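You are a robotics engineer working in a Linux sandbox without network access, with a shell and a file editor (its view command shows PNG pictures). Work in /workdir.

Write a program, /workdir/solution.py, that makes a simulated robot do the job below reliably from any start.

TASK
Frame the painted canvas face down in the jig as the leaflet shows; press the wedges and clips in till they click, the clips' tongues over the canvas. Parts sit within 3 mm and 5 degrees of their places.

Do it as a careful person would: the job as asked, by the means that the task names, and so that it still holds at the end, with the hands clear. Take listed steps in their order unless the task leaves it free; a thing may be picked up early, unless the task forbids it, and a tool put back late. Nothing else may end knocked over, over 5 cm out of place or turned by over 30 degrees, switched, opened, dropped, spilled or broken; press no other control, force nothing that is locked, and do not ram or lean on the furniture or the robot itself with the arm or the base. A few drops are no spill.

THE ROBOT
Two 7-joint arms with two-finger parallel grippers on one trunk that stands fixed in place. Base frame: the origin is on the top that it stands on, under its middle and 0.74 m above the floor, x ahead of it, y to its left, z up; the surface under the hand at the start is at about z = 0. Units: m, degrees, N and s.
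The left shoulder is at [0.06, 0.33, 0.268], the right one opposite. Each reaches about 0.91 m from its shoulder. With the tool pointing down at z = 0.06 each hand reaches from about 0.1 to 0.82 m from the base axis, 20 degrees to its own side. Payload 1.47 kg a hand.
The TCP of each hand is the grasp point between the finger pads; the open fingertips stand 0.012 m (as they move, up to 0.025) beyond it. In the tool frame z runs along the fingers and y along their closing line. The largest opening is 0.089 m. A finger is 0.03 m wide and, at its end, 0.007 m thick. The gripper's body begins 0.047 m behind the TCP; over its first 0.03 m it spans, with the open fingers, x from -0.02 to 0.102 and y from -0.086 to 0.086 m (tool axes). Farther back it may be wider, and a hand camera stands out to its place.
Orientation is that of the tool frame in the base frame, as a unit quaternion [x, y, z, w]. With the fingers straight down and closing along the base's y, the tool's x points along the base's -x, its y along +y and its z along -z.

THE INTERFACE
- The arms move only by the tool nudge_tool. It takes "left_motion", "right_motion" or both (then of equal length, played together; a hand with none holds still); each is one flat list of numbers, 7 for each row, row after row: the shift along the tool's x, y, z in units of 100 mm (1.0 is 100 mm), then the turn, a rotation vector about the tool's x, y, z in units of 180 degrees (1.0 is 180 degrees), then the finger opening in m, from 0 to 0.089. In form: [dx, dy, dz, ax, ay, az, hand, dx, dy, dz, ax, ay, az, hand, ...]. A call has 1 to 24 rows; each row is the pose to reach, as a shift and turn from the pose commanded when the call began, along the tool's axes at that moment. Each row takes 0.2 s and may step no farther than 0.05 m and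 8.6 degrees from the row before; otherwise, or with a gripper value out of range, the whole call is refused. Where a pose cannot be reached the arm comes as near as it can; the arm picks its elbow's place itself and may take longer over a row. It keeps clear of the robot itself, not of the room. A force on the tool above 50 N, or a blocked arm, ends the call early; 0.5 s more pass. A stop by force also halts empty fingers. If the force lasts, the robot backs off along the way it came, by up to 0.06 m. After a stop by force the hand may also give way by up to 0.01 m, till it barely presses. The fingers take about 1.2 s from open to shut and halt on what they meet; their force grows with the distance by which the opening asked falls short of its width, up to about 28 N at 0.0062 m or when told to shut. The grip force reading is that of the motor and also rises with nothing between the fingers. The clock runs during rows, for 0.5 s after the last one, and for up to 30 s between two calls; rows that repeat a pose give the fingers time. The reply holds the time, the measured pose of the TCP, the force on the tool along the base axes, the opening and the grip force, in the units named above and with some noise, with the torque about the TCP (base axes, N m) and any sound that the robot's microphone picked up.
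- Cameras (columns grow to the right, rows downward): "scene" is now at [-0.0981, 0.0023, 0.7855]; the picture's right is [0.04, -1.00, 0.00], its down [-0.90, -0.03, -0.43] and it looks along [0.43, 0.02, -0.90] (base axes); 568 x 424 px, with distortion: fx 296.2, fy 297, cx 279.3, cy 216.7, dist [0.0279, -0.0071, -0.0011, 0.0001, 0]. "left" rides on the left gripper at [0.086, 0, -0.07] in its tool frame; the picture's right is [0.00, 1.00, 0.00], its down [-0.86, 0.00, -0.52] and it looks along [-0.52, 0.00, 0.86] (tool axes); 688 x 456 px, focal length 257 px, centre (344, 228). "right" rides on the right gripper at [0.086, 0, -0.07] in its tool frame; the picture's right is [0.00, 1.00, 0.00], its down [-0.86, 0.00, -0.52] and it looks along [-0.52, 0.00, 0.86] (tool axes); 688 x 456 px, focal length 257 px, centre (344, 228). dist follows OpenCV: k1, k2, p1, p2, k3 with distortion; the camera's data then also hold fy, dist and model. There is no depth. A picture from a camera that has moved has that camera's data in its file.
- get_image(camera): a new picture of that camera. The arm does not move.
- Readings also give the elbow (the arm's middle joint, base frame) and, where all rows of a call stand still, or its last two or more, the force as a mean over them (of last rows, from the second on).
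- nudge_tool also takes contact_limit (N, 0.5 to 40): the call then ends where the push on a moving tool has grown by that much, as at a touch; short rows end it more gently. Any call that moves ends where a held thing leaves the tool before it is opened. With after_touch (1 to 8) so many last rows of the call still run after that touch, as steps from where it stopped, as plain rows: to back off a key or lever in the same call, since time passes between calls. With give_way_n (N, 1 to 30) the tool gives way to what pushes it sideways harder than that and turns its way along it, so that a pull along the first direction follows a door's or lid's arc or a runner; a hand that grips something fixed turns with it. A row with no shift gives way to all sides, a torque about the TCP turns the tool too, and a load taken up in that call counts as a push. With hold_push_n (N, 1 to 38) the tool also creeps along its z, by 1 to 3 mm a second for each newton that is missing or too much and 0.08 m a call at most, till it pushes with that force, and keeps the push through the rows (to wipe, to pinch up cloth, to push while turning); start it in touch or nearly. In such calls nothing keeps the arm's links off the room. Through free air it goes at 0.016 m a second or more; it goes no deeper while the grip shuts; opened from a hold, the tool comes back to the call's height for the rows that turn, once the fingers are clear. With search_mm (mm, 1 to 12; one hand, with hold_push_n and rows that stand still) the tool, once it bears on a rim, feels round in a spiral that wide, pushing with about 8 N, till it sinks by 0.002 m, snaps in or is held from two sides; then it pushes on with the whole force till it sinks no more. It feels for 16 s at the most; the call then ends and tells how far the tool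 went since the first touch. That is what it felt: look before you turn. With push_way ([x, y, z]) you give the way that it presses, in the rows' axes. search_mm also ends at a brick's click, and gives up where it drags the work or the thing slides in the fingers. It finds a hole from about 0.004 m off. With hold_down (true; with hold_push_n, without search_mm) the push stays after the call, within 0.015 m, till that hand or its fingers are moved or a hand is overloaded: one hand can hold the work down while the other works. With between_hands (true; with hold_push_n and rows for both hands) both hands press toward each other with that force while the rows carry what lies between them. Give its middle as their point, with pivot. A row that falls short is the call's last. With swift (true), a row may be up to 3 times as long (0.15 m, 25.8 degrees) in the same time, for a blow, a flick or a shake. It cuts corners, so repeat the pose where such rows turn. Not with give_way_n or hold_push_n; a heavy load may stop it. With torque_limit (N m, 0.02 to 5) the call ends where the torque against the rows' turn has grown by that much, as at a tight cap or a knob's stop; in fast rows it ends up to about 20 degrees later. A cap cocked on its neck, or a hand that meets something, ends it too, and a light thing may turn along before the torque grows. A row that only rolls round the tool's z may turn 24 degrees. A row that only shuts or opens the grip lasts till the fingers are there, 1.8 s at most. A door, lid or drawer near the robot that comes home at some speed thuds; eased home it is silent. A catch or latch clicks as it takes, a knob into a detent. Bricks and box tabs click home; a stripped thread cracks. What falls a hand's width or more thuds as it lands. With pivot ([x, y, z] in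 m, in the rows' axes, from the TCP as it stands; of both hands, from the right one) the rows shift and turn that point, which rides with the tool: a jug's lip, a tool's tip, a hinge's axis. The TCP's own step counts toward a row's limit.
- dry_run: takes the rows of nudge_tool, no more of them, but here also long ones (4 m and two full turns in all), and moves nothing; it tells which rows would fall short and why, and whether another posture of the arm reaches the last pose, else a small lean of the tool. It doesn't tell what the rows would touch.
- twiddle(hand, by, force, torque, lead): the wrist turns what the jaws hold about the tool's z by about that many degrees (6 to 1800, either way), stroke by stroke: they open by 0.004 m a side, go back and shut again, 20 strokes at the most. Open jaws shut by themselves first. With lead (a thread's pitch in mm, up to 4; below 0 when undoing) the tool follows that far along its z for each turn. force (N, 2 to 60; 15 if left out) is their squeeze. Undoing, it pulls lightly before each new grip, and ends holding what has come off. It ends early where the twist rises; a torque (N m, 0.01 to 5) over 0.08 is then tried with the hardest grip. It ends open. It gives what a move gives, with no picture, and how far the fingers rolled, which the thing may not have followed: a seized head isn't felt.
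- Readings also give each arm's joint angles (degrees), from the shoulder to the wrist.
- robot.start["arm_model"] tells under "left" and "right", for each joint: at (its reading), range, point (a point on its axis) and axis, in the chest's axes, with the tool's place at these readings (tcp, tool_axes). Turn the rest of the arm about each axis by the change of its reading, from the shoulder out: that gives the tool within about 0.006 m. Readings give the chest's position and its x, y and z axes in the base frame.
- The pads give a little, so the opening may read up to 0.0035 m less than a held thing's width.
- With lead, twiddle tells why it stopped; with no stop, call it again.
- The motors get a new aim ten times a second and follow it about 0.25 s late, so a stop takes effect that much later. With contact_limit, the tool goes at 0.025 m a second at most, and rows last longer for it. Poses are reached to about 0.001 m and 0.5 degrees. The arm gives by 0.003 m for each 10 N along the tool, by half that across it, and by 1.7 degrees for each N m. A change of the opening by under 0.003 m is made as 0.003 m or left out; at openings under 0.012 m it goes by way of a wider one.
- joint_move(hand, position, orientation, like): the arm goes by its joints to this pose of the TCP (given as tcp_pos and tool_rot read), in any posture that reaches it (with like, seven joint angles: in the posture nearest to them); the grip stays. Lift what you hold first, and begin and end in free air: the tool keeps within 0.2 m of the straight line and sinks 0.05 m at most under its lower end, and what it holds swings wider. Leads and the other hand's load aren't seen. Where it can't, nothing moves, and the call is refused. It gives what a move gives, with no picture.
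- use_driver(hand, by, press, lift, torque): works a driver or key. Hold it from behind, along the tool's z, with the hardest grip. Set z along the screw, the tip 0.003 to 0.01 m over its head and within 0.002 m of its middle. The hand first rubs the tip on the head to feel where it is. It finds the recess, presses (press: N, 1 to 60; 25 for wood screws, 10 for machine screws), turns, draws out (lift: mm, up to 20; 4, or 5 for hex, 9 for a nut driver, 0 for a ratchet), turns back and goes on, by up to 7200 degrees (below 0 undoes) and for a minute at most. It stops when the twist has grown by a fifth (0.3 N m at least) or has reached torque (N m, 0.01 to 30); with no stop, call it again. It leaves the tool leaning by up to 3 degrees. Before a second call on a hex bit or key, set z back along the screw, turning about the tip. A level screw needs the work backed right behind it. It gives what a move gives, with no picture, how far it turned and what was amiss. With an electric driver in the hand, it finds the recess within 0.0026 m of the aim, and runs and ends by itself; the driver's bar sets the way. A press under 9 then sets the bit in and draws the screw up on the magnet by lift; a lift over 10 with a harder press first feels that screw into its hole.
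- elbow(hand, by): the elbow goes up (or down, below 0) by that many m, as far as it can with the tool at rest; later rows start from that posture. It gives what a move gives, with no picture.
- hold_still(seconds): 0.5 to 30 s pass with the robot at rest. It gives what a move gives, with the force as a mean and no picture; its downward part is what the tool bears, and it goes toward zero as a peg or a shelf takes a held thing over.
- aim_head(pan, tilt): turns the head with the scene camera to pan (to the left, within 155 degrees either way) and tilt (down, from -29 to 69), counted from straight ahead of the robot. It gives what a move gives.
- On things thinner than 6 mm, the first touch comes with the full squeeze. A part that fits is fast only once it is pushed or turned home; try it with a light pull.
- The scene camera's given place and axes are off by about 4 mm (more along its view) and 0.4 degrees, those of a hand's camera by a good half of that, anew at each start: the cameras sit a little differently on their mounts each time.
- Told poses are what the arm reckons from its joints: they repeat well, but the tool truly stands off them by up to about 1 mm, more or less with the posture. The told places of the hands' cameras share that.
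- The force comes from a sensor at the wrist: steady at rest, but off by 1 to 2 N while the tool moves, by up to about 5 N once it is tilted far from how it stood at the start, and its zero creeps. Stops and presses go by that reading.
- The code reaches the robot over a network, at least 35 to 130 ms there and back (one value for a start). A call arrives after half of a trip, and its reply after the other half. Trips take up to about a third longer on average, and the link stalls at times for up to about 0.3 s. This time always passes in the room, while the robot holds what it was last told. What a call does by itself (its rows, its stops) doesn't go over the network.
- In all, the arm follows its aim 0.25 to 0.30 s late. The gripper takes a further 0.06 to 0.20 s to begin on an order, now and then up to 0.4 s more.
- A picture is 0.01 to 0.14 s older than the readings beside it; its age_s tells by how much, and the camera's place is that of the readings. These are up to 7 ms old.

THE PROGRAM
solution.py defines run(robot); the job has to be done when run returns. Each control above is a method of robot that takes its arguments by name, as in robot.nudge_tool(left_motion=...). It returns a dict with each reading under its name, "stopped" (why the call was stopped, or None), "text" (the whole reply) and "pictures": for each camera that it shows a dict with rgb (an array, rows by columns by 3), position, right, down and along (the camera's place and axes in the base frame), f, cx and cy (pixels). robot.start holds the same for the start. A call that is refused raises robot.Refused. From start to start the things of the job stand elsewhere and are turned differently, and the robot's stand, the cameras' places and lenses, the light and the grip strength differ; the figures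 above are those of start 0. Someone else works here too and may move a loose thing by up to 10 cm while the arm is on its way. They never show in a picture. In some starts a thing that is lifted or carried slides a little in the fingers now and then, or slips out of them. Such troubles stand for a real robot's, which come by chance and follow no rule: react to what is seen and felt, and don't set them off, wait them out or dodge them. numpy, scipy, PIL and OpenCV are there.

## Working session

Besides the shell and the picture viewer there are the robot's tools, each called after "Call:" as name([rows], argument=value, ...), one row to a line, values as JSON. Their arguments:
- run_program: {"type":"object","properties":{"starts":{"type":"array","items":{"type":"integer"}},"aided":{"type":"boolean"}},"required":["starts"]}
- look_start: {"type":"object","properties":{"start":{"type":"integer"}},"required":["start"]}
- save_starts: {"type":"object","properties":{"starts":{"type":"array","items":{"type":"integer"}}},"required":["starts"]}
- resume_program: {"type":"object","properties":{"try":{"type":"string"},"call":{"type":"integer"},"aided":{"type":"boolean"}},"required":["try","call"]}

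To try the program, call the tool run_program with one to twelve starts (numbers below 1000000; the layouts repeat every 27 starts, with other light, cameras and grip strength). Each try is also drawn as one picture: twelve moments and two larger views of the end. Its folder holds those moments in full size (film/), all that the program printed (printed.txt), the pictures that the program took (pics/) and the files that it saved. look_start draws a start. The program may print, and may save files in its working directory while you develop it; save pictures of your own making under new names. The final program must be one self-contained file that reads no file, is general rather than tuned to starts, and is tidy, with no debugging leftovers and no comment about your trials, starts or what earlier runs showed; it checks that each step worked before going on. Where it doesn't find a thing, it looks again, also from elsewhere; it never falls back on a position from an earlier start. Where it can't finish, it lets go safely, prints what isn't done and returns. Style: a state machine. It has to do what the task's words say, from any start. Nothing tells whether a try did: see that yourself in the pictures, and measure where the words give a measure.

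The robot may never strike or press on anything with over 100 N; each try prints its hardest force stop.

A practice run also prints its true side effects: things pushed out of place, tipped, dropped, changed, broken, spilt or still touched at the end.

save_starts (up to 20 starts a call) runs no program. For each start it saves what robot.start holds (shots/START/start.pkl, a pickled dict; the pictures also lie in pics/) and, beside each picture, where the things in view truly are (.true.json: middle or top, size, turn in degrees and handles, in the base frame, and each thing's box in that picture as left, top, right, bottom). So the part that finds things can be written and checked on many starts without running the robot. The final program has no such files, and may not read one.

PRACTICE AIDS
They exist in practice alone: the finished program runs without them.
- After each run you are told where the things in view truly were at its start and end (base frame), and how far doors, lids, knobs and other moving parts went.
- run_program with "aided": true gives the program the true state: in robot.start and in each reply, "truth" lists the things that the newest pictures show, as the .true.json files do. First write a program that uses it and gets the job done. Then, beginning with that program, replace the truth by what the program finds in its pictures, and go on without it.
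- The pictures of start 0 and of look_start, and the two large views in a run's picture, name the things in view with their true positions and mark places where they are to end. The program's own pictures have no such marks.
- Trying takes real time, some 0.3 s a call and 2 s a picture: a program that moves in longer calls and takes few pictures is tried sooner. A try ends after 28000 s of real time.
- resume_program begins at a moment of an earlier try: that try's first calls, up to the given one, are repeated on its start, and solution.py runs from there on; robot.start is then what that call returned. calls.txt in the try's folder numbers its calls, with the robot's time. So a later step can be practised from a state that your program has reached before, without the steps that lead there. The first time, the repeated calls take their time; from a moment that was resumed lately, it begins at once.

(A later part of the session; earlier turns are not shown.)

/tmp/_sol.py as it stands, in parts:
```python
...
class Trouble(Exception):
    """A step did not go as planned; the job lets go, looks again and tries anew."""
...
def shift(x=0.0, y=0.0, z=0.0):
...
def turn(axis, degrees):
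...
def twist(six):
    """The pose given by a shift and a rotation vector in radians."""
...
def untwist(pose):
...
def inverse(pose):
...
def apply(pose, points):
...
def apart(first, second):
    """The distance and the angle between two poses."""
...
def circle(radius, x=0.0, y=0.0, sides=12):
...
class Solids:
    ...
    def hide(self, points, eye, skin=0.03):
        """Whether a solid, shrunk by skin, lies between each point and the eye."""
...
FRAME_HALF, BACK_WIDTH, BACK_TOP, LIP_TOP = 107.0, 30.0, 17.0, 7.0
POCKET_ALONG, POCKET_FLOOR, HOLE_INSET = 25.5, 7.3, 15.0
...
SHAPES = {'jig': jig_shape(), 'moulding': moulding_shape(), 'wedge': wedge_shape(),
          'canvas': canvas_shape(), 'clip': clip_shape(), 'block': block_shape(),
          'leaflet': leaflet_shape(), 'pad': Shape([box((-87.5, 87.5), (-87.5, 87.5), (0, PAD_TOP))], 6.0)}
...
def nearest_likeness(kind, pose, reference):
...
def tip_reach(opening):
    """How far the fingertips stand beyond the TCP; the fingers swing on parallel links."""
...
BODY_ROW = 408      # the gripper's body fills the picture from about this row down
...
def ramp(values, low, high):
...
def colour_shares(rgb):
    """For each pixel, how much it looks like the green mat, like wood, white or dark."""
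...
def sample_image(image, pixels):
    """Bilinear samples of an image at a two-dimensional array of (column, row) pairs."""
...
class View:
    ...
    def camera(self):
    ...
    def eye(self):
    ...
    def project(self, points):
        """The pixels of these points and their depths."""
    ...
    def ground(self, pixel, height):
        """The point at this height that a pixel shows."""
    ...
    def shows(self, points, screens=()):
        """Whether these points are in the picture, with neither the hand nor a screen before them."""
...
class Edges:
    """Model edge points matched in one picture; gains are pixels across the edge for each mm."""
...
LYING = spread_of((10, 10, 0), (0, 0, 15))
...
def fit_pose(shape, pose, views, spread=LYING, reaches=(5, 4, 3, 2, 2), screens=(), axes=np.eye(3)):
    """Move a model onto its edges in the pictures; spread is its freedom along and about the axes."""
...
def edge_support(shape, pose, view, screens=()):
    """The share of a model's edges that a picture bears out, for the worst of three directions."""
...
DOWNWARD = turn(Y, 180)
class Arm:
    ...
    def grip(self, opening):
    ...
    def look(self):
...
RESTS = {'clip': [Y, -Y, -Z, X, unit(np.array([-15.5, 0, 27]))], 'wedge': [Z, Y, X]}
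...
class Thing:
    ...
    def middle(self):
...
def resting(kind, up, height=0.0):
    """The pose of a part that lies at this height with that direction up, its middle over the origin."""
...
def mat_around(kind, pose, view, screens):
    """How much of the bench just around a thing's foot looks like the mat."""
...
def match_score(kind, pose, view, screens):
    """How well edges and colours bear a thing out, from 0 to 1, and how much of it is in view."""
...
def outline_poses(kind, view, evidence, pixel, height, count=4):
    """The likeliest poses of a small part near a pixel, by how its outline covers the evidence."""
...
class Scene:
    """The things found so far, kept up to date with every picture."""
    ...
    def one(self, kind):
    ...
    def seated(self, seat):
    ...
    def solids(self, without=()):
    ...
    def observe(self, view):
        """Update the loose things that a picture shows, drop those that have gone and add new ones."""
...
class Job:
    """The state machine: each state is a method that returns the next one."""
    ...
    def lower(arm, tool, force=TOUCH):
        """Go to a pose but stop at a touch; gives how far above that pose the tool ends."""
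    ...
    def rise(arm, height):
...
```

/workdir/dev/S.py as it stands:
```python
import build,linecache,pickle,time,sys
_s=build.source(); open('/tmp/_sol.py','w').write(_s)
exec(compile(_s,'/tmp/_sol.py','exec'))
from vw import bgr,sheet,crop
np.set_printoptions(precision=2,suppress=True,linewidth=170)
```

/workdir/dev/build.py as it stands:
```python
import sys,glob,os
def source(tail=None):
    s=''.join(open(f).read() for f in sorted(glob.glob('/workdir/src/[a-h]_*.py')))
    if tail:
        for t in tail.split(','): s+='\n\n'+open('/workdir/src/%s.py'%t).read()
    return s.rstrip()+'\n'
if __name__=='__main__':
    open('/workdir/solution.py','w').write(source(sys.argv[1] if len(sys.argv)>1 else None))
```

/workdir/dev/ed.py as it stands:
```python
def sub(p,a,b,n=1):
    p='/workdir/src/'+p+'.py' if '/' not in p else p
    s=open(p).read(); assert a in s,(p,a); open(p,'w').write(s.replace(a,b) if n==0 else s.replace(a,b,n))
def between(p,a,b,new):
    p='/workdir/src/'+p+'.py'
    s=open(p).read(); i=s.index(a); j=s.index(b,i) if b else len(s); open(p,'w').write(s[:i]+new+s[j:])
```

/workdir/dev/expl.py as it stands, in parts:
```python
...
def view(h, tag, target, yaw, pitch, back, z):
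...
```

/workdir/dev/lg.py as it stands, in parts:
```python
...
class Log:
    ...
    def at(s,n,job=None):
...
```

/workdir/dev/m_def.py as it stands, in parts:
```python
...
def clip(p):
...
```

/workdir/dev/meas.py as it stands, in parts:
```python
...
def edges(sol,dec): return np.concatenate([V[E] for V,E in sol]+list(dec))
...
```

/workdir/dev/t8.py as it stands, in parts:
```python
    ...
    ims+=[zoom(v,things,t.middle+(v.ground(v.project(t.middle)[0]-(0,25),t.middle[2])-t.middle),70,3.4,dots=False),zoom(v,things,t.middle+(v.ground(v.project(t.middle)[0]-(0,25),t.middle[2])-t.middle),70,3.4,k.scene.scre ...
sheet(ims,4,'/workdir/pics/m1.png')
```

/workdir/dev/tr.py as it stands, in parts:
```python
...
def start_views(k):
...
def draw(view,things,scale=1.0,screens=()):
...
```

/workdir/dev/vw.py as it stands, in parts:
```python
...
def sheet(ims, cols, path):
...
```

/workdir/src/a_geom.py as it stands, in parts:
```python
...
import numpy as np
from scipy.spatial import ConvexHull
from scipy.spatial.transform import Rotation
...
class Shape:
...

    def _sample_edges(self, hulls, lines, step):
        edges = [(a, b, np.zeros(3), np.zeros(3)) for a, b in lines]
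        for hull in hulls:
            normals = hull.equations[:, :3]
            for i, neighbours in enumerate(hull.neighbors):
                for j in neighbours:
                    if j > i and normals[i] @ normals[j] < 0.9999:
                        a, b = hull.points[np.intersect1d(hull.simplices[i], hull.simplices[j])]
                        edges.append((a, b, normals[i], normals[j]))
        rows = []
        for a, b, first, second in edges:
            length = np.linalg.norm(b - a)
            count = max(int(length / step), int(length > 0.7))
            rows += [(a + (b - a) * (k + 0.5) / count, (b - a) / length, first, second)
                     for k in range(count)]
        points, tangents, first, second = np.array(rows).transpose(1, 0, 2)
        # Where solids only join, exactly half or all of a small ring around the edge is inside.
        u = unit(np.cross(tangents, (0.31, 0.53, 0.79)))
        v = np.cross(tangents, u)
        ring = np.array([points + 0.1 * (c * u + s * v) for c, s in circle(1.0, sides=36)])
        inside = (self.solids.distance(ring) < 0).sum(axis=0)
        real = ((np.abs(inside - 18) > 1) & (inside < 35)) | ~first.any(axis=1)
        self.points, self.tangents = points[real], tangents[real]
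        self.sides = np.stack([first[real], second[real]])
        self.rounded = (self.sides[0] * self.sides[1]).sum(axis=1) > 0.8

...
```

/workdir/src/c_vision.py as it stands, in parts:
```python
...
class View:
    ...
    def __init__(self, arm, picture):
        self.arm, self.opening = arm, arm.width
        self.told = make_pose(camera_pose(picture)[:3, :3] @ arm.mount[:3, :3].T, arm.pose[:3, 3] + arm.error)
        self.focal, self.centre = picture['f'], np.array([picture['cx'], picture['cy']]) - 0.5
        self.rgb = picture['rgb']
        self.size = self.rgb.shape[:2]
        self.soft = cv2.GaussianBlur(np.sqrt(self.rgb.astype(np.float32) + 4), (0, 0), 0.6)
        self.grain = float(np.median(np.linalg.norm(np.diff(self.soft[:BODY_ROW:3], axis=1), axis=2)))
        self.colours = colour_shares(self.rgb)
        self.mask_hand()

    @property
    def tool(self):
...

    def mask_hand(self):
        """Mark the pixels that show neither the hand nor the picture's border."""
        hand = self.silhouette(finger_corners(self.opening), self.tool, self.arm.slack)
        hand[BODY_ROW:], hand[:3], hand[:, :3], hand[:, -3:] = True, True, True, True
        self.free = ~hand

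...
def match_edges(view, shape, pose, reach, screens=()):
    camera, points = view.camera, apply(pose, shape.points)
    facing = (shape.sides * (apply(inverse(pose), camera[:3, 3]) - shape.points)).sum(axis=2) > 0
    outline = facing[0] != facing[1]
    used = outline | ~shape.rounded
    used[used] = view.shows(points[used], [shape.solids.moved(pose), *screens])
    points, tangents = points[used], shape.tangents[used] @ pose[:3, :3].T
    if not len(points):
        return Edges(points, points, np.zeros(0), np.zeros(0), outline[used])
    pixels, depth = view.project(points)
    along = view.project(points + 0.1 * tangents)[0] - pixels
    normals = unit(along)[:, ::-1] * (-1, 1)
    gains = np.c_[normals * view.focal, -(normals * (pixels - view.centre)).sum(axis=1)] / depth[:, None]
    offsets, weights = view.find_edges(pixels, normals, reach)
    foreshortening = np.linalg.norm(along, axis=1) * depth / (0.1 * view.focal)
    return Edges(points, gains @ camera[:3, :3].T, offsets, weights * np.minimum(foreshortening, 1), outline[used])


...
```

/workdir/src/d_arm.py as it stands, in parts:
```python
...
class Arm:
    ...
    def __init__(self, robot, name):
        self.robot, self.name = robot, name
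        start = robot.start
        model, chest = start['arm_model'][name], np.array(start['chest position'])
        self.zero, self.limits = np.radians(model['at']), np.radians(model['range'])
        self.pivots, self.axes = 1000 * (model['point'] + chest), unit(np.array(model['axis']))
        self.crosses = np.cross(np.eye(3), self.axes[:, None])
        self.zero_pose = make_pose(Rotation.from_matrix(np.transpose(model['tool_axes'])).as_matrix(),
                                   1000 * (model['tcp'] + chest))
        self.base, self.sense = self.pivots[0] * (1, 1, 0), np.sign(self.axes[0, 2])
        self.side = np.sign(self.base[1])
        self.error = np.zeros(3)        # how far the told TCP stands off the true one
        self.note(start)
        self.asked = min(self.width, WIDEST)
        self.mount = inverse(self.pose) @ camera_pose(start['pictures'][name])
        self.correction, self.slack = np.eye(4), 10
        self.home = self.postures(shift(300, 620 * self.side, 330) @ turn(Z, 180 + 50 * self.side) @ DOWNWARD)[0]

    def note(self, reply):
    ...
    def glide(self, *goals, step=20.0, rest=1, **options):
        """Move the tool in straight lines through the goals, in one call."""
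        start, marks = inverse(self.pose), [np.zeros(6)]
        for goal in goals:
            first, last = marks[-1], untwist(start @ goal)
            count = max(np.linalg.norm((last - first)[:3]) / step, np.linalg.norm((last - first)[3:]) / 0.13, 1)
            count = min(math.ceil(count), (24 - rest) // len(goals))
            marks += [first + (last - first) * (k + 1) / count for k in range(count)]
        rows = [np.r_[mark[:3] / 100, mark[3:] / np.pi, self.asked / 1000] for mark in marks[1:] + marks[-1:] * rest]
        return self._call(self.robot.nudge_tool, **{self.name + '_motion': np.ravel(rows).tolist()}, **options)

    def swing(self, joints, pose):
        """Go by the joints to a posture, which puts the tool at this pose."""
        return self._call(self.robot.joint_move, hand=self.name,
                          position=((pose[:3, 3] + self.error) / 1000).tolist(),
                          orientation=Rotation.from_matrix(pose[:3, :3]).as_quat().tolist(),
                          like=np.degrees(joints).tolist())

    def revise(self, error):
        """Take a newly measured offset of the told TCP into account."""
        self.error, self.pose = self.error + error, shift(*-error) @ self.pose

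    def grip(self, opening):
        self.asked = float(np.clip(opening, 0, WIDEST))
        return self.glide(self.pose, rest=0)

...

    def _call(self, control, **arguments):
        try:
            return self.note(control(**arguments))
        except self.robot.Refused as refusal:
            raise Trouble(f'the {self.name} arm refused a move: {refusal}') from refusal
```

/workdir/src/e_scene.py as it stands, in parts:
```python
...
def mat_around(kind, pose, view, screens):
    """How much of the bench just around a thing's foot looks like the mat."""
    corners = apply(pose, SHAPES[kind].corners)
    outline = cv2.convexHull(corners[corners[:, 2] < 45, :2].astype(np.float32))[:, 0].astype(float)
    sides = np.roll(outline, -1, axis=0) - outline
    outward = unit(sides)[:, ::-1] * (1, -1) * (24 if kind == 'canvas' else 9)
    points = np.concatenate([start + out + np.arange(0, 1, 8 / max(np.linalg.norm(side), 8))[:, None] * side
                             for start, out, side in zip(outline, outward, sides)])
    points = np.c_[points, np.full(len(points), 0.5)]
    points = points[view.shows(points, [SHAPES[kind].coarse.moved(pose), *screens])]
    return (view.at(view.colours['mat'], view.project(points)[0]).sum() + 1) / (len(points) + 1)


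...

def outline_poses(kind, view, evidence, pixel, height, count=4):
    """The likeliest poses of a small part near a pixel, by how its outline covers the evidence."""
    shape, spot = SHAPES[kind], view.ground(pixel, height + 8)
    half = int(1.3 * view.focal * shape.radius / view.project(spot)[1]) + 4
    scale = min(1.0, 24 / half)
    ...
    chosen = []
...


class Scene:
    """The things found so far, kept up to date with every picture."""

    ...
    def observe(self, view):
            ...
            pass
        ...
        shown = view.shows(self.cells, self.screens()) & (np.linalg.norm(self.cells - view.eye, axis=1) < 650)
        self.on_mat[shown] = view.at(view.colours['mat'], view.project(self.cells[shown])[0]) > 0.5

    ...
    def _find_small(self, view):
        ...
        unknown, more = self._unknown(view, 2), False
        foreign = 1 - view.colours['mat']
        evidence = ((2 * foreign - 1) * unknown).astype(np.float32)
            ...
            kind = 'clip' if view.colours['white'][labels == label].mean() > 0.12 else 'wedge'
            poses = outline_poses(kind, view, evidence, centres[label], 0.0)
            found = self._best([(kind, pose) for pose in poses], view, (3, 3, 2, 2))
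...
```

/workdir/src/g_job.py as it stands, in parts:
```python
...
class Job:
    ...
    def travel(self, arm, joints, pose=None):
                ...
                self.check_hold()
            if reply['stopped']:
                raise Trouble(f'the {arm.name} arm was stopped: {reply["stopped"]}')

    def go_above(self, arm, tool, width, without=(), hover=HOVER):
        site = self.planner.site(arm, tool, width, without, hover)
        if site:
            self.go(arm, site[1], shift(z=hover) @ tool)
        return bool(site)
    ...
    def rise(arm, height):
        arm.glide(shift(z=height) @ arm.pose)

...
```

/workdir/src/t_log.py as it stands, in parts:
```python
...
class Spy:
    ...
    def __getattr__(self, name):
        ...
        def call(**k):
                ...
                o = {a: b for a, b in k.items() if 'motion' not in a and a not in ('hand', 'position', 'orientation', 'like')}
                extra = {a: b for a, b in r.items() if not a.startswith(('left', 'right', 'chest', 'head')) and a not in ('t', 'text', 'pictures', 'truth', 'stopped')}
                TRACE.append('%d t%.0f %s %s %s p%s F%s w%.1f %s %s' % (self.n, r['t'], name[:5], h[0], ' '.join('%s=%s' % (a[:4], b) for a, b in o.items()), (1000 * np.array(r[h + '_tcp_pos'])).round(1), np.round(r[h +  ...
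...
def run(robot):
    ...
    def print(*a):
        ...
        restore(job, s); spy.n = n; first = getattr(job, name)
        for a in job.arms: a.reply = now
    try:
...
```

```bash
cd /workdir/dev; cat > t9.py <<'E'
from lg import *
L=Log(sys.argv[1]);n=int(sys.argv[2])
j,v=L.at(n);sc=j.scene;t=j.move.thing
print(t.pose[:3,3],t.seen_from,t.score,[(x.kind[:2],x.middle.round()) for x in sc.things if not x.seat])
import S
ob=Scene._best
def best(self,trials,view,reaches,spread=LYING):
    screens=self.screens()
    for kind,pose in trials:
        pose=fit_pose(SHAPES[kind],pose,[view],spread,reaches,screens)
        print('  ',kind,apply(pose,SHAPES[kind].middle).round(),pose[2,:3].round(1),np.round(match_score(kind,pose,view,screens),2),round(edge_support(SHAPES[kind],pose,view,screens),2),round(mat_around(kind,pose,view,screens),2))
    return ob(self,trials,view,reaches,spread)
Scene._best=best
sc.observe(v);print(t in sc.things,[(x.kind[:2],x.middle.round()) for x in sc.things if not x.seat])
sheet([draw(v,sc.things,1.3),cv2.resize((255*np.dstack([v.colours['white'],v.colours['mat'],v.colours['wood']])).astype(np.uint8),None,fx=1.3,fy=1.3)],2,'/workdir/pics/m1.png')
E
python3 t9.py 010 147
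```

```text
[376.35 134.01   0.  ] 393.8968173008053 0.8031244174390902 [('le', array([600., -94., 132.])), ('cl', array([563., 205.,   8.])), ('ca', array([ 240., -490.,   12.])), ('cl', array([349., 250.,   8.])), ('bl', array([351., 319.,   7.])), ('we', array([386.,  61.,   7.])), ('cl', array([337., 425.,   8.])), ('cl', array([270., 256.,   8.])), ('we', array([376., 134.,   8.]))]
   wedge [515. 247.   8.] [ 0. -0.  1.] [0.62 0.93] 0.64 1.0
   wedge [516. 244.  11.] [ 1. -0. -0.] [0.41 0.84] 0.46 1.0
   wedge [513. 244.  11.] [ 1.  0. -0.] [0.34 0.96] 0.41 1.0
   wedge [514. 244.  11.] [ 1. -0.  0.] [0.38 0.94] 0.47 1.0
   clip [349. 250.   8.] [ 0. -1. -0.] [0.78 1.  ] 0.79 0.92
   clip [343. 243.   8.] [-0.  1.  0.] [0.41 1.  ] 0.47 0.98
   clip [348. 250.  10.] [-0.  0. -1.] [0.35 1.  ] 0.4 0.94
   clip [364. 237.   8.] [-0.  1. -0.] [0.42 1.  ] 0.48 1.0
   wedge [378. 559.   6.] [-0.  1.  0.] [0.1  0.85] 0.32 0.35
   wedge [381. 551.   7.] [-0. -0.  1.] [0.02 0.72] 0.3 0.44
   wedge [382. 550.   7.] [-0.  0.  1.] [0.07 0.81] 0.29 0.62
   wedge [383. 551.   7.] [-0.  0.  1.] [0.02 0.73] 0.32 0.48
False [('le', array([600., -94., 132.])), ('cl', array([563., 205.,   8.])), ('ca', array([ 240., -490.,   12.])), ('bl', array([351., 319.,   7.])), ('cl', array([337., 425.,   8.])), ('cl', array([270., 256.,   8.])), ('we', array([515., 247.,   8.])), ('cl', array([349., 250.,   8.]))]
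```

View /workdir/pics/m1.png

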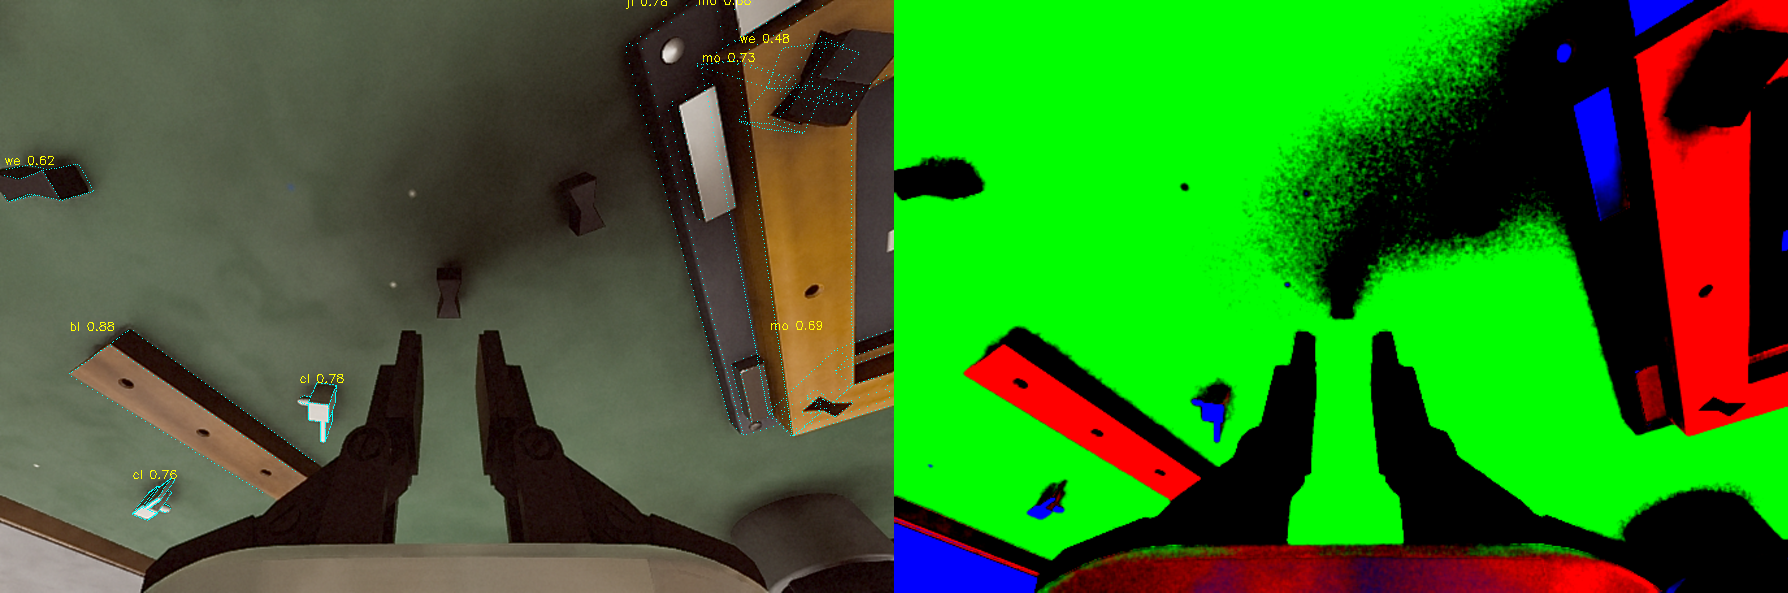

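```bash
cd /workdir/dev; cat > t10.py <<'E'
from lg import *
L=Log('010')
vs=[L.at(147)[1],L.at(152)[1],L.at(9)[1],start_views(15)[0][0]]
ims=[]
def smooth_mat(v):
    s=cv2.GaussianBlur(v.soft,(0,0),0.8)
    g=np.sqrt((cv2.Sobel(s,-1,1,0)**2+cv2.Sobel(s,-1,0,1)**2).sum(2))/8
    lvl=np.median(g[:BODY_ROW])
    calm=(g<2.2*lvl+0.02).astype(np.uint8)
    core=cv2.erode(calm,np.ones((3,3),np.uint8))
    n,lab=cv2.connectedComponents(core,connectivity=4)
    sh=np.bincount(lab.ravel(),v.colours['mat'].ravel())/np.bincount(lab.ravel());sh[0]=0
    m=cv2.dilate((sh[lab]>.4).astype(np.uint8),np.ones((5,5),np.uint8))
    print(lvl,v.grain)
    return g/lvl,np.maximum(m,v.colours['mat'])
for v in vs:
    g,m=smooth_mat(v)
    ims+=[(255*(bgr(dict(rgb=v.rgb))/255.)**.7).astype(np.uint8)[:400,20:660],np.dstack([(np.clip(g/6,0,1)*255).astype(np.uint8)]*3)[:400,20:660],(255*np.dstack([0*m,m,v.colours['mat']])).astype(np.uint8)[:400,20:660]]
sheet(ims,3,'/workdir/pics/m1.png')
E
python3 t10.py
```

```text
0.07850698 0.08989399671554565
0.06762148 0.07482028752565384
0.10505009 0.10208079218864441
0.12386742 0.14632704854011536
```

View /workdir/pics/m1.png

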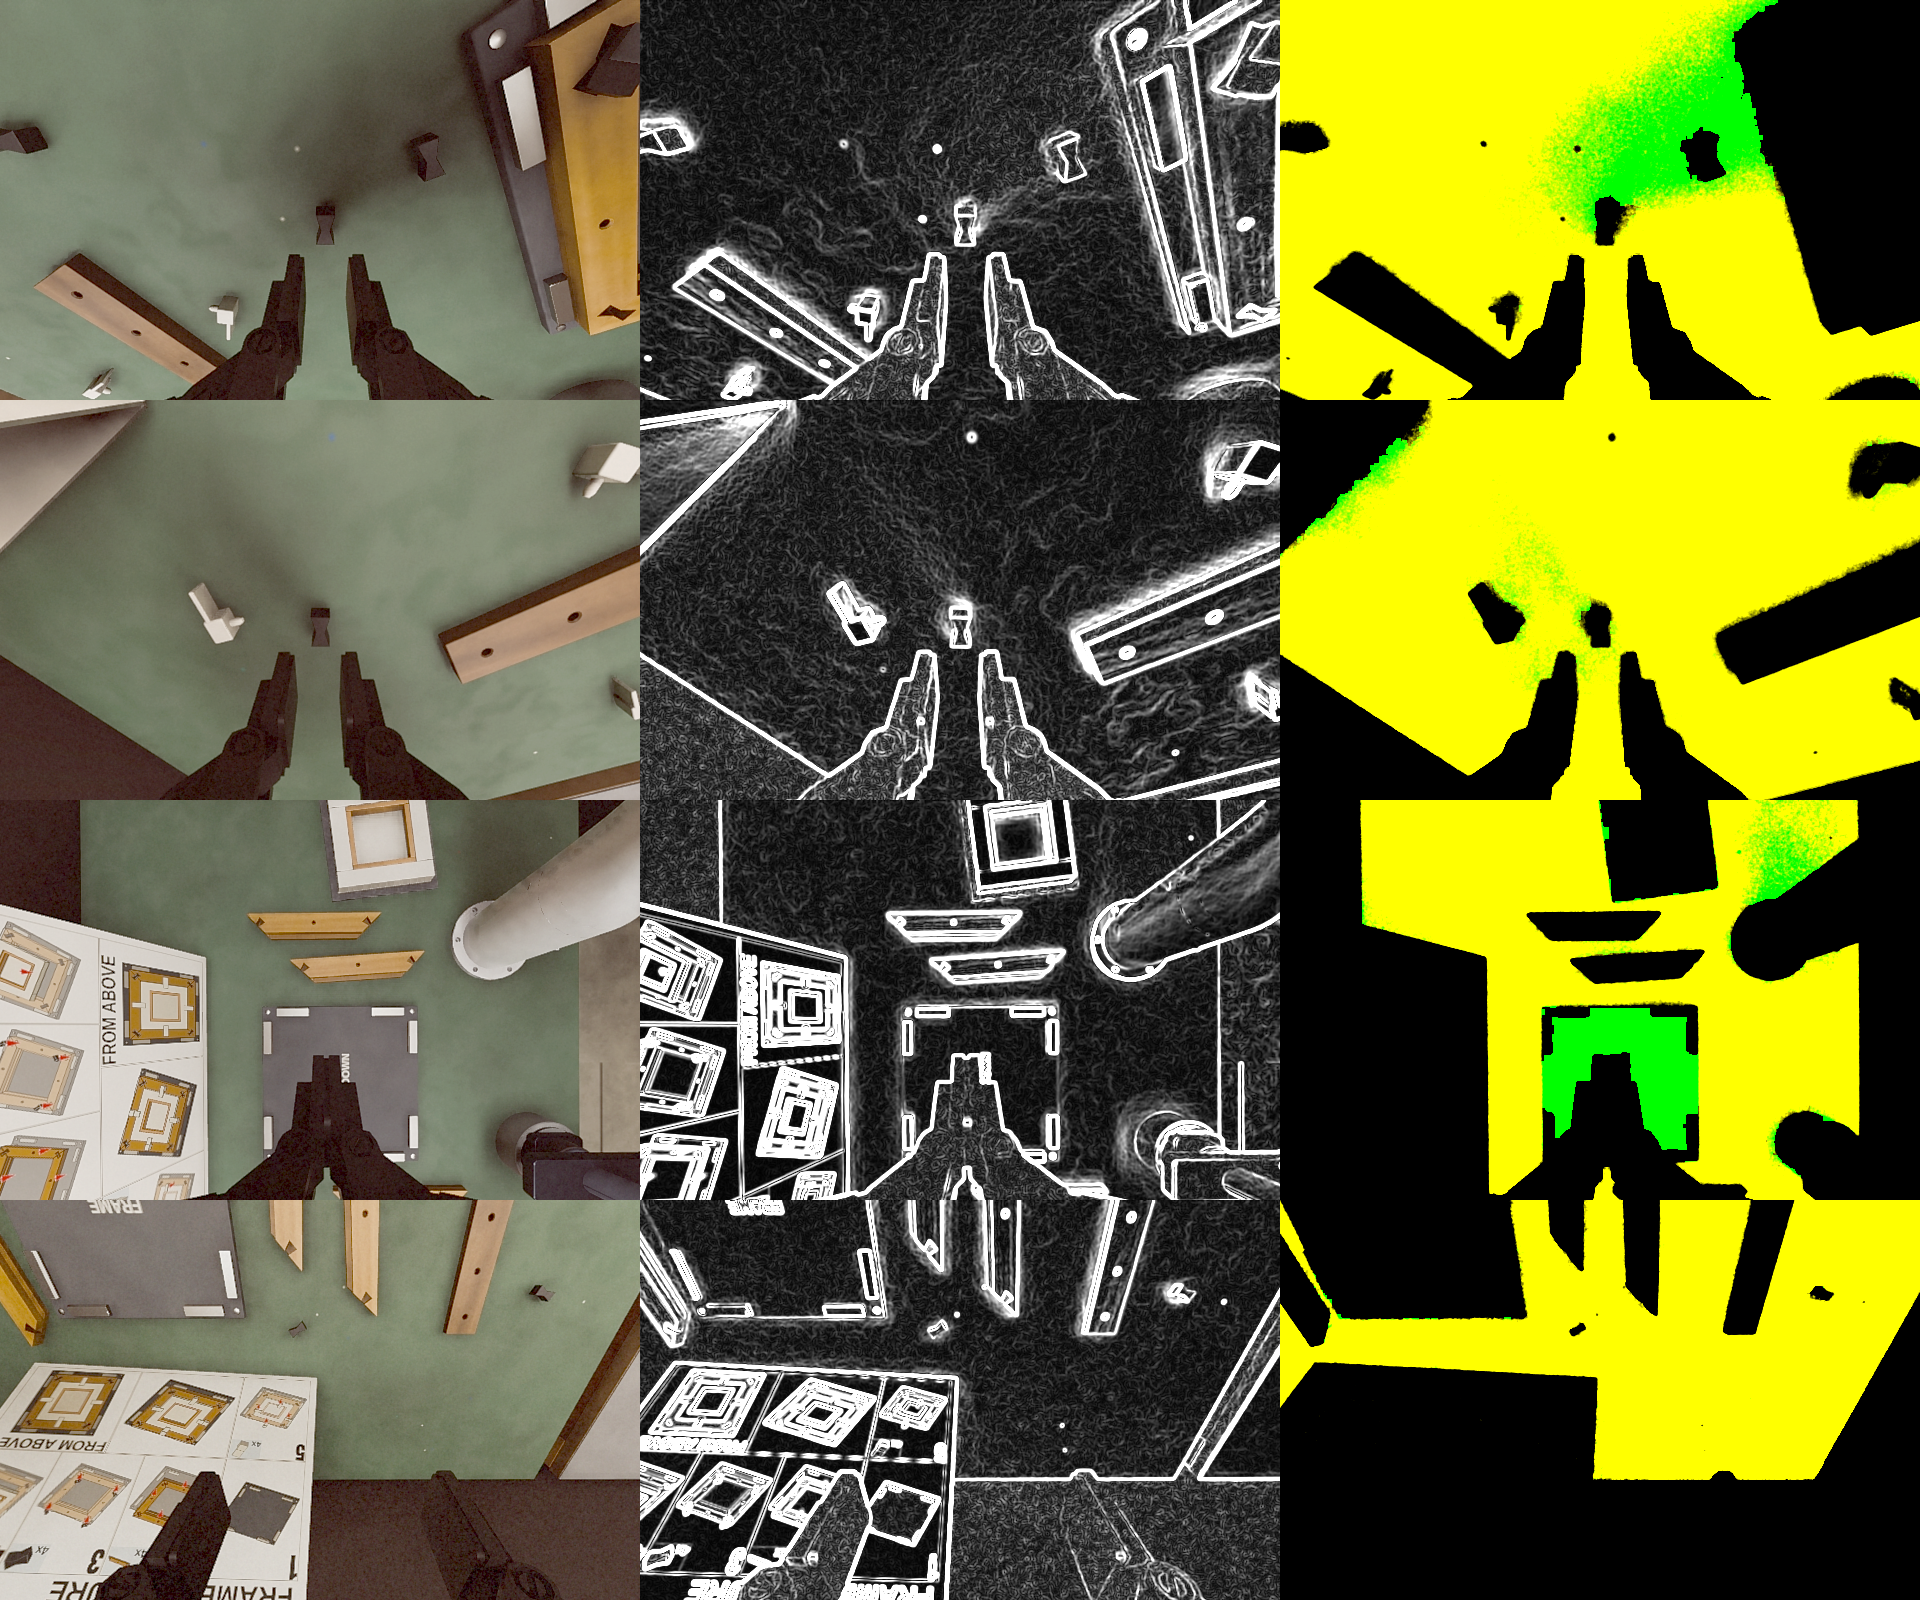

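```bash
cd /workdir/dev; python3 - <<'E'
from ed import *
sub('c_vision',"""        self.colours = colour_shares(self.rgb)
        self.mask_hand()
""","""        self.colours = colour_shares(self.rgb)
        self.mat, self.plain = self._plain_regions()
        self.mask_hand()
""")
sub('c_vision',"""    def mask_hand(self):""",'''    def gradients(self):
        """The change of colour along the rows and along the columns, in units of its usual size."""
        blurred = cv2.GaussianBlur(self.soft, (0, 0), 0.8)
        slopes = np.array([cv2.Sobel(blurred, -1, 1, 0), cv2.Sobel(blurred, -1, 0, 1)])
        return slopes / (np.median(np.sqrt((slopes[:, :BODY_ROW:2, ::2] ** 2).sum(axis=(0, 3)))) + 0.07)

    def _plain_regions(self):
        """Which pixels show the mat, also in shadow, and which lie on any wide surface without edges."""
        calm = ((self.gradients() ** 2).sum(axis=(0, 3)) < 2.2 ** 2).astype(np.uint8)
        labels = cv2.connectedComponents(cv2.erode(calm, np.ones((3, 3), np.uint8)), connectivity=4)[1]
        rays = (np.indices(self.size)[::-1].reshape(2, -1).T - self.centre) / self.focal
        depths = (self.eye[2] - 15) / np.maximum(-rays @ self.camera[2, :2] - self.camera[2, 2], 0.2)
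        wide = np.bincount(labels.ravel(), (depths / self.focal) ** 2) > 900
        green = np.bincount(labels.ravel(), self.colours['mat'].ravel() - 0.4) > 0
        grown = [cv2.dilate((chosen[labels] & (labels > 0)).astype(np.uint8), np.ones((5, 5), np.uint8))
                 for chosen in (green, wide)]
        return [np.maximum(region, self.colours['mat']) for region in grown]

    def mask_hand(self):''')
sub('e_scene',"view.at(view.colours['mat'], view.project(points)[0]).sum()","view.at(view.mat, view.project(points)[0]).sum()")
sub('e_scene',"view.at(view.colours['mat'], view.project(self.cells[shown])[0])","view.at(view.mat, view.project(self.cells[shown])[0])")
sub('e_scene',"foreign = 1 - view.colours['mat']","foreign = 1 - view.mat")
between('e_scene',"def outline_poses(","class Scene:",'''def edge_answers(view, pixels, known):
    """For eight directions, how much each of these pixels looks like a new edge across that direction."""
    slopes = np.array([sample_image(slope, pixels) for slope in view.slopes])
    normals = circle(1.0, sides=16)[:8]
    sizes = np.linalg.norm(np.tensordot(normals, slopes, 1), axis=3)
    answers = ramp(sizes, 2, 6) * (sizes / (sizes.max(axis=0) + 1e-6)) ** 4
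    answers = np.where(view.at(known, pixels), 0.4, answers).astype(np.float32)
    return np.array([cv2.GaussianBlur(cv2.dilate(answer, np.ones((2, 2), np.uint8)), (3, 3), 0) for answer in answers])


def small_poses(kind, view, evidence, pixel, height, ups, count=4):
    """The likeliest poses of a small part near a pixel, by its outline and its edges."""
    shape, spot = SHAPES[kind], view.ground(pixel, height + 8)
    half = int(1.3 * view.focal * shape.radius / view.project(spot)[1]) + 4
    scale = min(1.0, 30 / half)
    size, reach = round(half * scale), round(0.6 * half * scale)
    cells = np.arange(-size - reach, size + reach + 1) / scale
    pixels = pixel + np.stack(np.meshgrid(cells, cells), axis=-1)
    patch = sample_image(evidence, pixels)
    windows = sliding_window_view(edge_answers(view, pixels, evidence == 0), (2 * reach + 1,) * 2, axis=(1, 2))
    trials = []
    for up, heading in itertools.product(ups, range(0, 360 if kind == 'clip' or len(ups) > 9 else 180, 12)):
        pose = shift(*spot[:2]) @ turn(Z, heading) @ resting(kind, up, height)
        stencil = np.zeros((2 * size + 1,) * 2, np.uint8)
        for corners in shape.corner_sets:
            outline = (view.project(apply(pose, corners))[0] - pixel) * scale + size
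            cv2.fillConvexPoly(stencil, cv2.convexHull(np.rint(16 * outline).astype(np.int32)), 1, shift=4)
        weights = 2.0 * stencil - cv2.dilate(stencil, np.ones((5, 5), np.uint8))
        answer = cv2.matchTemplate(patch, weights.astype(np.float32), cv2.TM_CCORR) / np.abs(weights).sum()
        chosen, outline = shape.edges_seen(apply(inverse(pose), view.eye), 3)
        ends = [view.project(apply(pose, shape.points[chosen] + k * shape.tangents[chosen]))[0] for k in (0, 1)]
        along = ends[1] - ends[0]
        directions = (np.arctan2(along[:, 0], -along[:, 1]) % np.pi * 8 / np.pi).astype(int) % 8
        column, row = np.rint((ends[0] - pixel) * scale + size).astype(int).clip(0, 2 * size).T
        weights = np.linalg.norm(along, axis=1) * np.where(outline, 1.0, 0.3)
        answer = answer + 2 * np.tensordot(weights / weights.sum(), windows[directions, row, column], 1)
        _, value, _, corner = cv2.minMaxLoc(answer)
        moved = view.ground(pixel + cells[np.array(corner) + size], height + 8) - spot
        trials.append((value, shift(*moved) @ pose))
    poses = []
    for value, pose in sorted(trials, key=lambda trial: -trial[0])[:40]:
        if len(poses) < count and value > 1.0 and all(
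                apart(nearest_likeness(kind, pose, other), other)[1] > 25 for other in poses):
            poses.append(pose)
    return poses


''')
sub('e_scene',"outline_poses(kind, view, evidence, centres[label], 0.0)","small_poses(kind, view, evidence, centres[label], 0.0, RESTS[kind])")
sub('a_geom',"from scipy.spatial import ConvexHull","from numpy.lib.stride_tricks import sliding_window_view\nfrom scipy.spatial import ConvexHull")
sub('a_geom',"""    def _sample_edges(self""",'''    def edges_seen(self, eye, every=1):
        """The edge points that an eye sees, and which of them lie where the surface turns away."""
        facing = (self.sides[:, ::every] * (eye - self.points[::every])).sum(axis=2) > 0
        outline = facing[0] != facing[1]
        seen = outline | ~self.rounded[::every]
        seen[seen] = ~self.solids.hide(self.points[::every][seen], eye)
        return np.flatnonzero(seen) * every, outline[seen]

    def _sample_edges(self''')
between('c_vision',"    camera, points = view.camera, apply(pose, shape.points)","    pixels, depth = view.project(points)","""    camera = view.camera
    seen, outline = shape.edges_seen(apply(inverse(pose), camera[:3, 3]))
    used = view.shows(apply(pose, shape.points[seen]), screens)
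    points, tangents = apply(pose, shape.points[seen[used]]), shape.tangents[seen[used]] @ pose[:3, :3].T
    if not len(points):
        return Edges(points, points, np.zeros(0), np.zeros(0), outline[used])
""")
sub('c_vision',"    def gradients(self):","    def _slopes(self):")
sub('c_vision',"self.gradients()","self.slopes")
sub('c_vision',"        self.mat, self.plain =","        self.slopes = self._slopes()\n        self.mat, self.plain =")
# commanded pose
sub('d_arm',"""        self.note(start)
""","""        self.note(start)
        self.aim = self.pose            # the pose that was last commanded; rows count from it
""")
sub('d_arm',"start, marks = inverse(self.pose), [np.zeros(6)]","start, marks = inverse(self.aim), [np.zeros(6)]")
sub('d_arm',"return self._call(self.robot.nudge_tool, **{","return self._call(self.robot.nudge_tool, goals[-1], **{")
sub('d_arm',"self._call(self.robot.joint_move, hand","self._call(self.robot.joint_move, pose, hand")
sub('d_arm',"self.error, self.pose = self.error + error, shift(*-error) @ self.pose","self.error, self.pose, self.aim = self.error + error, shift(*-error) @ self.pose, shift(*-error) @ self.aim")
sub('d_arm',"return self.glide(self.pose, rest=0)","return self.glide(self.aim, rest=0)")
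between('d_arm',"    def _call(self, control","\n\n\n","""    def _call(self, control, goal, **arguments):
        try:
            reply = self.note(control(**arguments))
        except self.robot.Refused as refusal:
            raise Trouble(f'the {self.name} arm refused a move: {refusal}') from refusal
        distance, angle = apart(self.pose, goal)
        self.aim = self.pose if reply['stopped'] or distance > 1.5 or angle > 1 else goal
        return reply""")
sub('g_job',"arm.glide(shift(z=height) @ arm.pose)","arm.glide(shift(z=height) @ arm.aim)")
sub('t_log',"if not a.startswith(('left', 'right', 'chest', 'head')) and a not","if not a.startswith(('left', 'right', 'chest', 'head', 'stopped')) and a not")
E
grep -n "self.pose = view.tool" ../src/d_arm.py; time python3 t9.py 010 147; cat t2.py
```

```text
124:        self.pose = view.tool
[376.35 134.01   0.  ] 393.8968173008053 0.8031244174390902 [('le', array([600., -94., 132.])), ('cl', array([563., 205.,   8.])), ('ca', array([ 240., -490.,   12.])), ('cl', array([349., 250.,   8.])), ('bl', array([351., 319.,   7.])), ('we', array([386.,  61.,   7.])), ('cl', array([337., 425.,   8.])), ('cl', array([270., 256.,   8.])), ('we', array([376., 134.,   8.]))]
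   wedge [515. 247.   8.] [ 0. -0.  1.] [0.62 0.93] 0.64 1.0
   wedge [514. 244.  11.] [ 1. -0.  0.] [0.36 0.94] 0.46 1.0
   wedge [517. 245.  11.] [ 1.  0. -0.] [0.53 0.83] 0.57 1.0
   wedge [518. 248.   6.] [-0.  1.  0.] [0.43 0.93] 0.47 1.0
   wedge [385.  59.   7.] [0. 0. 1.] [0.67 1.  ] 0.67 1.0
   wedge [386.  63.  11.] [ 1. -0.  0.] [0.36 1.  ] 0.36 1.0
   wedge [384.  61.   6.] [ 0.  1. -0.] [0.38 1.  ] 0.38 1.0
   wedge [385.  59.   6.] [0. 1. 0.] [0.39 1.  ] 0.39 1.0
   wedge [379. 132.   8.] [ 0. -0.  1.] [0.84 1.  ] 0.84 0.95
   wedge [380. 131.  11.] [ 1. -0.  0.] [0.46 1.  ] 0.47 0.89
   wedge [376. 132.   6.] [0. 1. 0.] [0.47 1.  ] 0.5 0.94
   wedge [383. 127.  11.] [ 1. -0. -0.] [0.42 1.  ] 0.43 0.96
   clip [349. 250.   8.] [ 0. -1. -0.] [0.77 1.  ] 0.79 0.93
   clip [343. 244.   8.] [ 0.  1. -0.] [0.44 1.  ] 0.54 0.87
   clip [356. 244.  18.] [ 1.  0. -0.] [0.46 1.  ] 0.54 1.0
   clip [351. 246.  10.] [-0.  0. -1.] [0.43 1.  ] 0.53 0.93
   wedge [385. 559.   6.] [-0.  1. -0.] [0.12 0.8 ] 0.32 0.3
   wedge [382. 559.   6.] [-0.  1.  0.] [0.08 0.85] 0.31 0.4
   wedge [387. 554.   6.] [-0.  1. -0.] [0.18 0.95] 0.3 0.72
   wedge [379. 550.   6.] [ 0.  1. -0.] [0.33 0.96] 0.34 0.64
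   wedge [385. 559.   6.] [-0.  1. -0.] [0.12 0.8 ] 0.32 0.3
   wedge [382. 559.   6.] [-0.  1.  0.] [0.08 0.85] 0.31 0.4
   wedge [387. 554.   6.] [-0.  1. -0.] [0.18 0.95] 0.3 0.72
   wedge [379. 550.   6.] [ 0.  1. -0.] [0.33 0.96] 0.34 0.64
True [('le', array([600., -94., 132.])), ('cl', array([563., 205.,   8.])), ('ca', array([ 240., -490.,   12.])), ('bl', array([351., 319.,   7.])), ('cl', array([337., 425.,   8.])), ('cl', array([270., 256.,   8.])), ('we', array([515., 247.,   8.])), ('we', array([385.,  59.,   7.])), ('we', array([379., 132.,   8.])), ('cl', array([349., 250.,   8.]))]
from tr import *
ims=[]
for k in (1,4,5,9,11,13,15,16,17,18,19,20,21,22,23,24,25):
    vs,T=start_views(k);sc=Scene([v.arm for v in vs])
    for v in vs: sc.observe(v)
    vis=[]
    for t in T:
        kk,P=truth_pose(t)
        if kk in SHAPES and any(v.shows(apply(P,SHAPES[kk].points)).mean()>0.8 and np.linalg.norm(P[:3,3]-v.eye)<600 for v in vs) or kk=='leaflet' or any(x.kind==kk and np.linalg.norm(x.middle-np.array(t['centre'])*1000)<20 for x in sc.things): vis.append(t)
    print(k,compare(sc,vis))
real	0m2.267s
user	0m2.525s
sys	0m0.152s
```

```bash
cd /workdir; sed -i 's/for a in job.arms: a.reply = now/for a in job.arms: a.note(now); a.aim = a.__dict__.get("aim") if "aim" in s["arms"][a.name] else a.pose/' src/t_log.py; cat > src/t_x.py <<'E'
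RESUME = ('010_start1', 158)
def insert(self):
    move = self.move; arm = move.arm; T = self.target
    tool = T @ inverse(self.held)
    def probe(dx, dy, yaw=0):
        t = T @ shift(dx, dy) @ turn(Z, yaw) @ inverse(self.held)
        arm.glide(shift(z=14) @ t)
        g = self.lower(arm, shift(z=2.5) @ t, 5) + 2.5
        e = apply(inverse(T), apply(arm.pose, self.held[:3, 3]))
        self.rise(arm, 14 - g)
        return '(%.1f %.1f):%.1f' % (e[0], e[1], g)
    print('x', *[probe(d, 0) for d in (0, -1, 1, -2, 2, -3, 3)])
    print('y', *[probe(0, d) for d in (0, -1, 1, -2, 2)])
    print('yaw', *[probe(0, 0, d) for d in (-3, 3, -6, 6)])
    for dx, dy in ((2.5, 1), (-2, -2), (0, 3)):
        t = T @ shift(dx, dy) @ inverse(self.held)
        arm.glide(shift(z=14) @ t)
        g = self.lower(arm, shift(z=2.5) @ t, 3) + 2.5; t0 = arm.reply['t']
        r = arm.glide(arm.aim, rest=2, hold_push_n=8, search_mm=4)
        print('search', dx, dy, g, apply(inverse(T), apply(arm.pose, self.held[:3, 3])), arm.force, r['t'] - t0, {k: v for k, v in r.items() if not k.startswith(('left', 'right', 'chest', 'head', 'text', 'truth', 'pict'))})
        arm.glide(shift(z=20) @ arm.aim); print(apply(inverse(T), apply(arm.pose, self.held[:3, 3])))
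    arm.glide(shift(z=40) @ tool); arm.look()
    return None
Job.insert = insert
E
python3 dev/build.py t_log,t_x
```

```text
(no output)
```

Call:
resume_program(try="010_start1", call=158, aided=true)

```text
start 1: the program ran to its end; ended at 365 s after 64 calls; force stops 0; side effects: fr wedge is still touched; fr molding does not stay where it was left; fr molding does not stay where it was left; picture: runs/012_start1/film.png
truly, at the start (base frame, m): frame molding middle [0.212, 0.088, 0.009], turned 0.0 degrees; frame molding middle [0.409, 0.188, 0.009], turned 179.0 degrees; frame molding middle [0.276, -0.286, 0.009], turned 3.0 degrees; frame molding middle [0.346, -0.353, 0.009], turned 0.0 degrees; painted canvas middle [0.24, -0.494, 0.013], turned -83.0 degrees; corner wedge middle [0.192, 0.263, 0.008], turned 98.0 degrees; canvas clip middle [0.336, 0.426, 0.008], turned 147.0 degrees; corner wedge middle [0.378, 0.133, 0.008], turned -77.0 degrees; canvas clip middle [0.347, 0.252, 0.008], turned 7.0 degrees; corner wedge middle [0.385, 0.06, 0.008], turned -54.0 degrees; canvas clip middle [0.562, 0.207, 0.008], turned 125.0 degrees; corner wedge middle [0.514, 0.249, 0.008], turned 14.0 degrees; canvas clip middle [0.268, 0.259, 0.008], turned 9.0 degrees; clip block middle [0.35, 0.32, 0.007], turned -90.0 degrees; framing leaflet middle [0.618, -0.095, 0.133], turned -90.0 degrees
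truly, at the end (base frame, m): frame molding middle [0.216, -0.099, 0.021], turned -90.0 degrees; frame molding middle [0.305, -0.011, 0.021], turned 180.0 degrees; frame molding middle [0.303, -0.19, 0.045], turned 0.0 degrees; frame molding middle [0.393, -0.102, 0.045], turned 89.0 degrees; painted canvas middle [0.24, -0.494, 0.013], turned -83.0 degrees; corner wedge middle [0.384, -0.011, 0.041], turned 138.0 degrees; canvas clip middle [0.336, 0.426, 0.008], turned 147.0 degrees; corner wedge middle [0.378, 0.133, 0.008], turned -77.0 degrees; canvas clip middle [0.347, 0.252, 0.008], turned 7.0 degrees; corner wedge middle [0.385, 0.06, 0.008], turned -54.0 degrees; canvas clip middle [0.562, 0.207, 0.008], turned 125.0 degrees; corner wedge middle [0.391, -0.19, 0.066], turned 0.0 degrees; canvas clip middle [0.268, 0.259, 0.008], turned 9.0 degrees; framing leaflet middle [0.618, -0.095, 0.133], turned -90.0 degrees; felt pad middle [0.24, -0.494, 0.002], turned -83.0 degrees
x (-0.6 -0.3):3.3 (-0.7 -0.2):3.6 (0.7 -1.1):9.9 (-1.4 0.8):3.5 (1.0 -0.7):10.5 (-2.5 0.5):10.4 (2.4 -0.7):10.6
y (0.0 -0.3):10.1 (0.1 -0.3):9.9 (-0.3 0.4):3.6 (0.2 -2.7):10.6 (-0.1 2.3):3.6
yaw (0.3 0.2):10.5 (-0.7 -0.0):10.4 (0.4 -0.1):10.6 (-0.1 0.6):10.2
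search 2.5 1 10.374426615889746 [1.14 2.03 3.37] [-0.2 -0.1  1.1] 3.7000000000000455 {'stopped': 'stopped in row 3 (left hand): it sank and bears again, or is held from two sides; the commanded pose is now the measured one', 't': 320.6, 'the left tool went since the first touch': [-0.0021, 0.0004, -0.0071], 'stopped in row 3 (left hand)': 'it sank and bears again, or is held from two sides; the commanded pose is now the measured one'}
[ 1.05  1.9  23.27]
search -2 -2 10.4744266261797 [-1.08 -1.    9.88] [2.4 0.6 7.8] 17.19999999999999 {'stopped': None, 't': 341.3, 'the left tool went since the first touch': [-0.0011, 0.003, -0.0005]}
[-1.57  1.63 24.78]
search 0 3 10.074426638064608 [-2.02  1.57  3.27] [ 0.7  4.7 11.8] 17.80000000000001 {'stopped': None, 't': 362.7, 'the left tool went since the first touch': [-0.001, -0.0022, -0.0001]}
[-2.38  2.34 15.97]
calls 222 looks 2 cpu 0 troubles 0
```

```bash
cd /workdir/dev; python3 - <<'E'
from ed import *
sub('d_arm',"""        distance, angle = apart(self.pose, goal)
        self.aim = self.pose if reply['stopped'] or distance > 1.5 or angle > 1 else goal
""","""        if reply['stopped']:
            way = goal[:3, 3] - self.aim[:3, 3]
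            share = np.clip((self.pose[:3, 3] - self.aim[:3, 3]) @ way / max(way @ way, 1e-6), 0, 1)
            goal = self.aim @ twist(share * untwist(inverse(self.aim) @ goal))
        distance, angle = apart(self.pose, goal)
        self.aim = self.pose if distance > 1.5 or angle > 1 else goal
""")
E
cd ..; cat > src/t_x.py <<'E'
RESUME = ('010_start1', 158)
def insert(self):
    move = self.move; arm = move.arm; T = self.target
    tool = T @ inverse(self.held); rng = np.random.default_rng(1); self.rec = []
    for k in range(26):
        dx, dy = rng.uniform(-2.2, 1.0), rng.uniform(-1.0, 1.5)
        t = T @ shift(dx, dy) @ inverse(self.held)
        arm.glide(shift(z=20) @ t, shift(z=12.5) @ t, step=5)
        arm.look(); p0 = arm.pose
        g = self.lower(arm, shift(z=6) @ t, 3) + 6
        e = apply(inverse(T), apply(arm.pose, self.held[:3, 3]))
        self.rec.append((dx, dy, p0, arm.pose, g, arm.force))
        print('%.1f %.1f (%.1f %.1f):%.1f' % (dx, dy, e[0], e[1], g), end='; ') if 0 else None
        self.rise(arm, 20 - g)
    def touch(p):
        arm.glide(shift(z=4) @ p); arm.glide(shift(z=-4) @ p, step=0.5, rest=0, contact_limit=2.5); z = arm.pose[2, 3] - p[2, 3]; self.rise(arm, 12); return round(z, 2)
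    side = self.scene.seated(('moulding', 0)).pose
    inward = shift(*(self.scene.one('jig').middle - T[:3, 3])[:2] * 0.6)
    print('wedge foot on plate', touch(shift(z=-POCKET_FLOOR) @ inward @ tool) if not arm.glide(shift(z=22) @ tool, shift(z=22) @ inward @ tool)['stopped'] else 0)
    arm.grip(30); self.rise(arm, 35)
    for w in (0, 12, 22, 36):
        arm.grip(w); p = side @ shift(50, 15, BACK_TOP + tip_reach(w)) @ turn(Z, 90) @ DOWNWARD
        p = min([p, p @ turn(Z, 180)], key=lambda p: apart(p, arm.pose)[1])
        arm.glide(shift(z=25) @ p); print('moulding top', w, touch(p), touch(p))
    arm.grip(0); p = shift(*side[:3, 1] * 50, ) @ shift(z=-BACK_TOP + tip_reach(0) - tip_reach(36)) @ shift(*side[:3, 0] * -50) @ p
    arm.glide(shift(z=35) @ p); print('plate', touch(p), touch(p)); self.rise(arm, 50)
    return None
Job.insert = insert
E
python3 dev/build.py t_log,t_x
```

```text
(no output)
```

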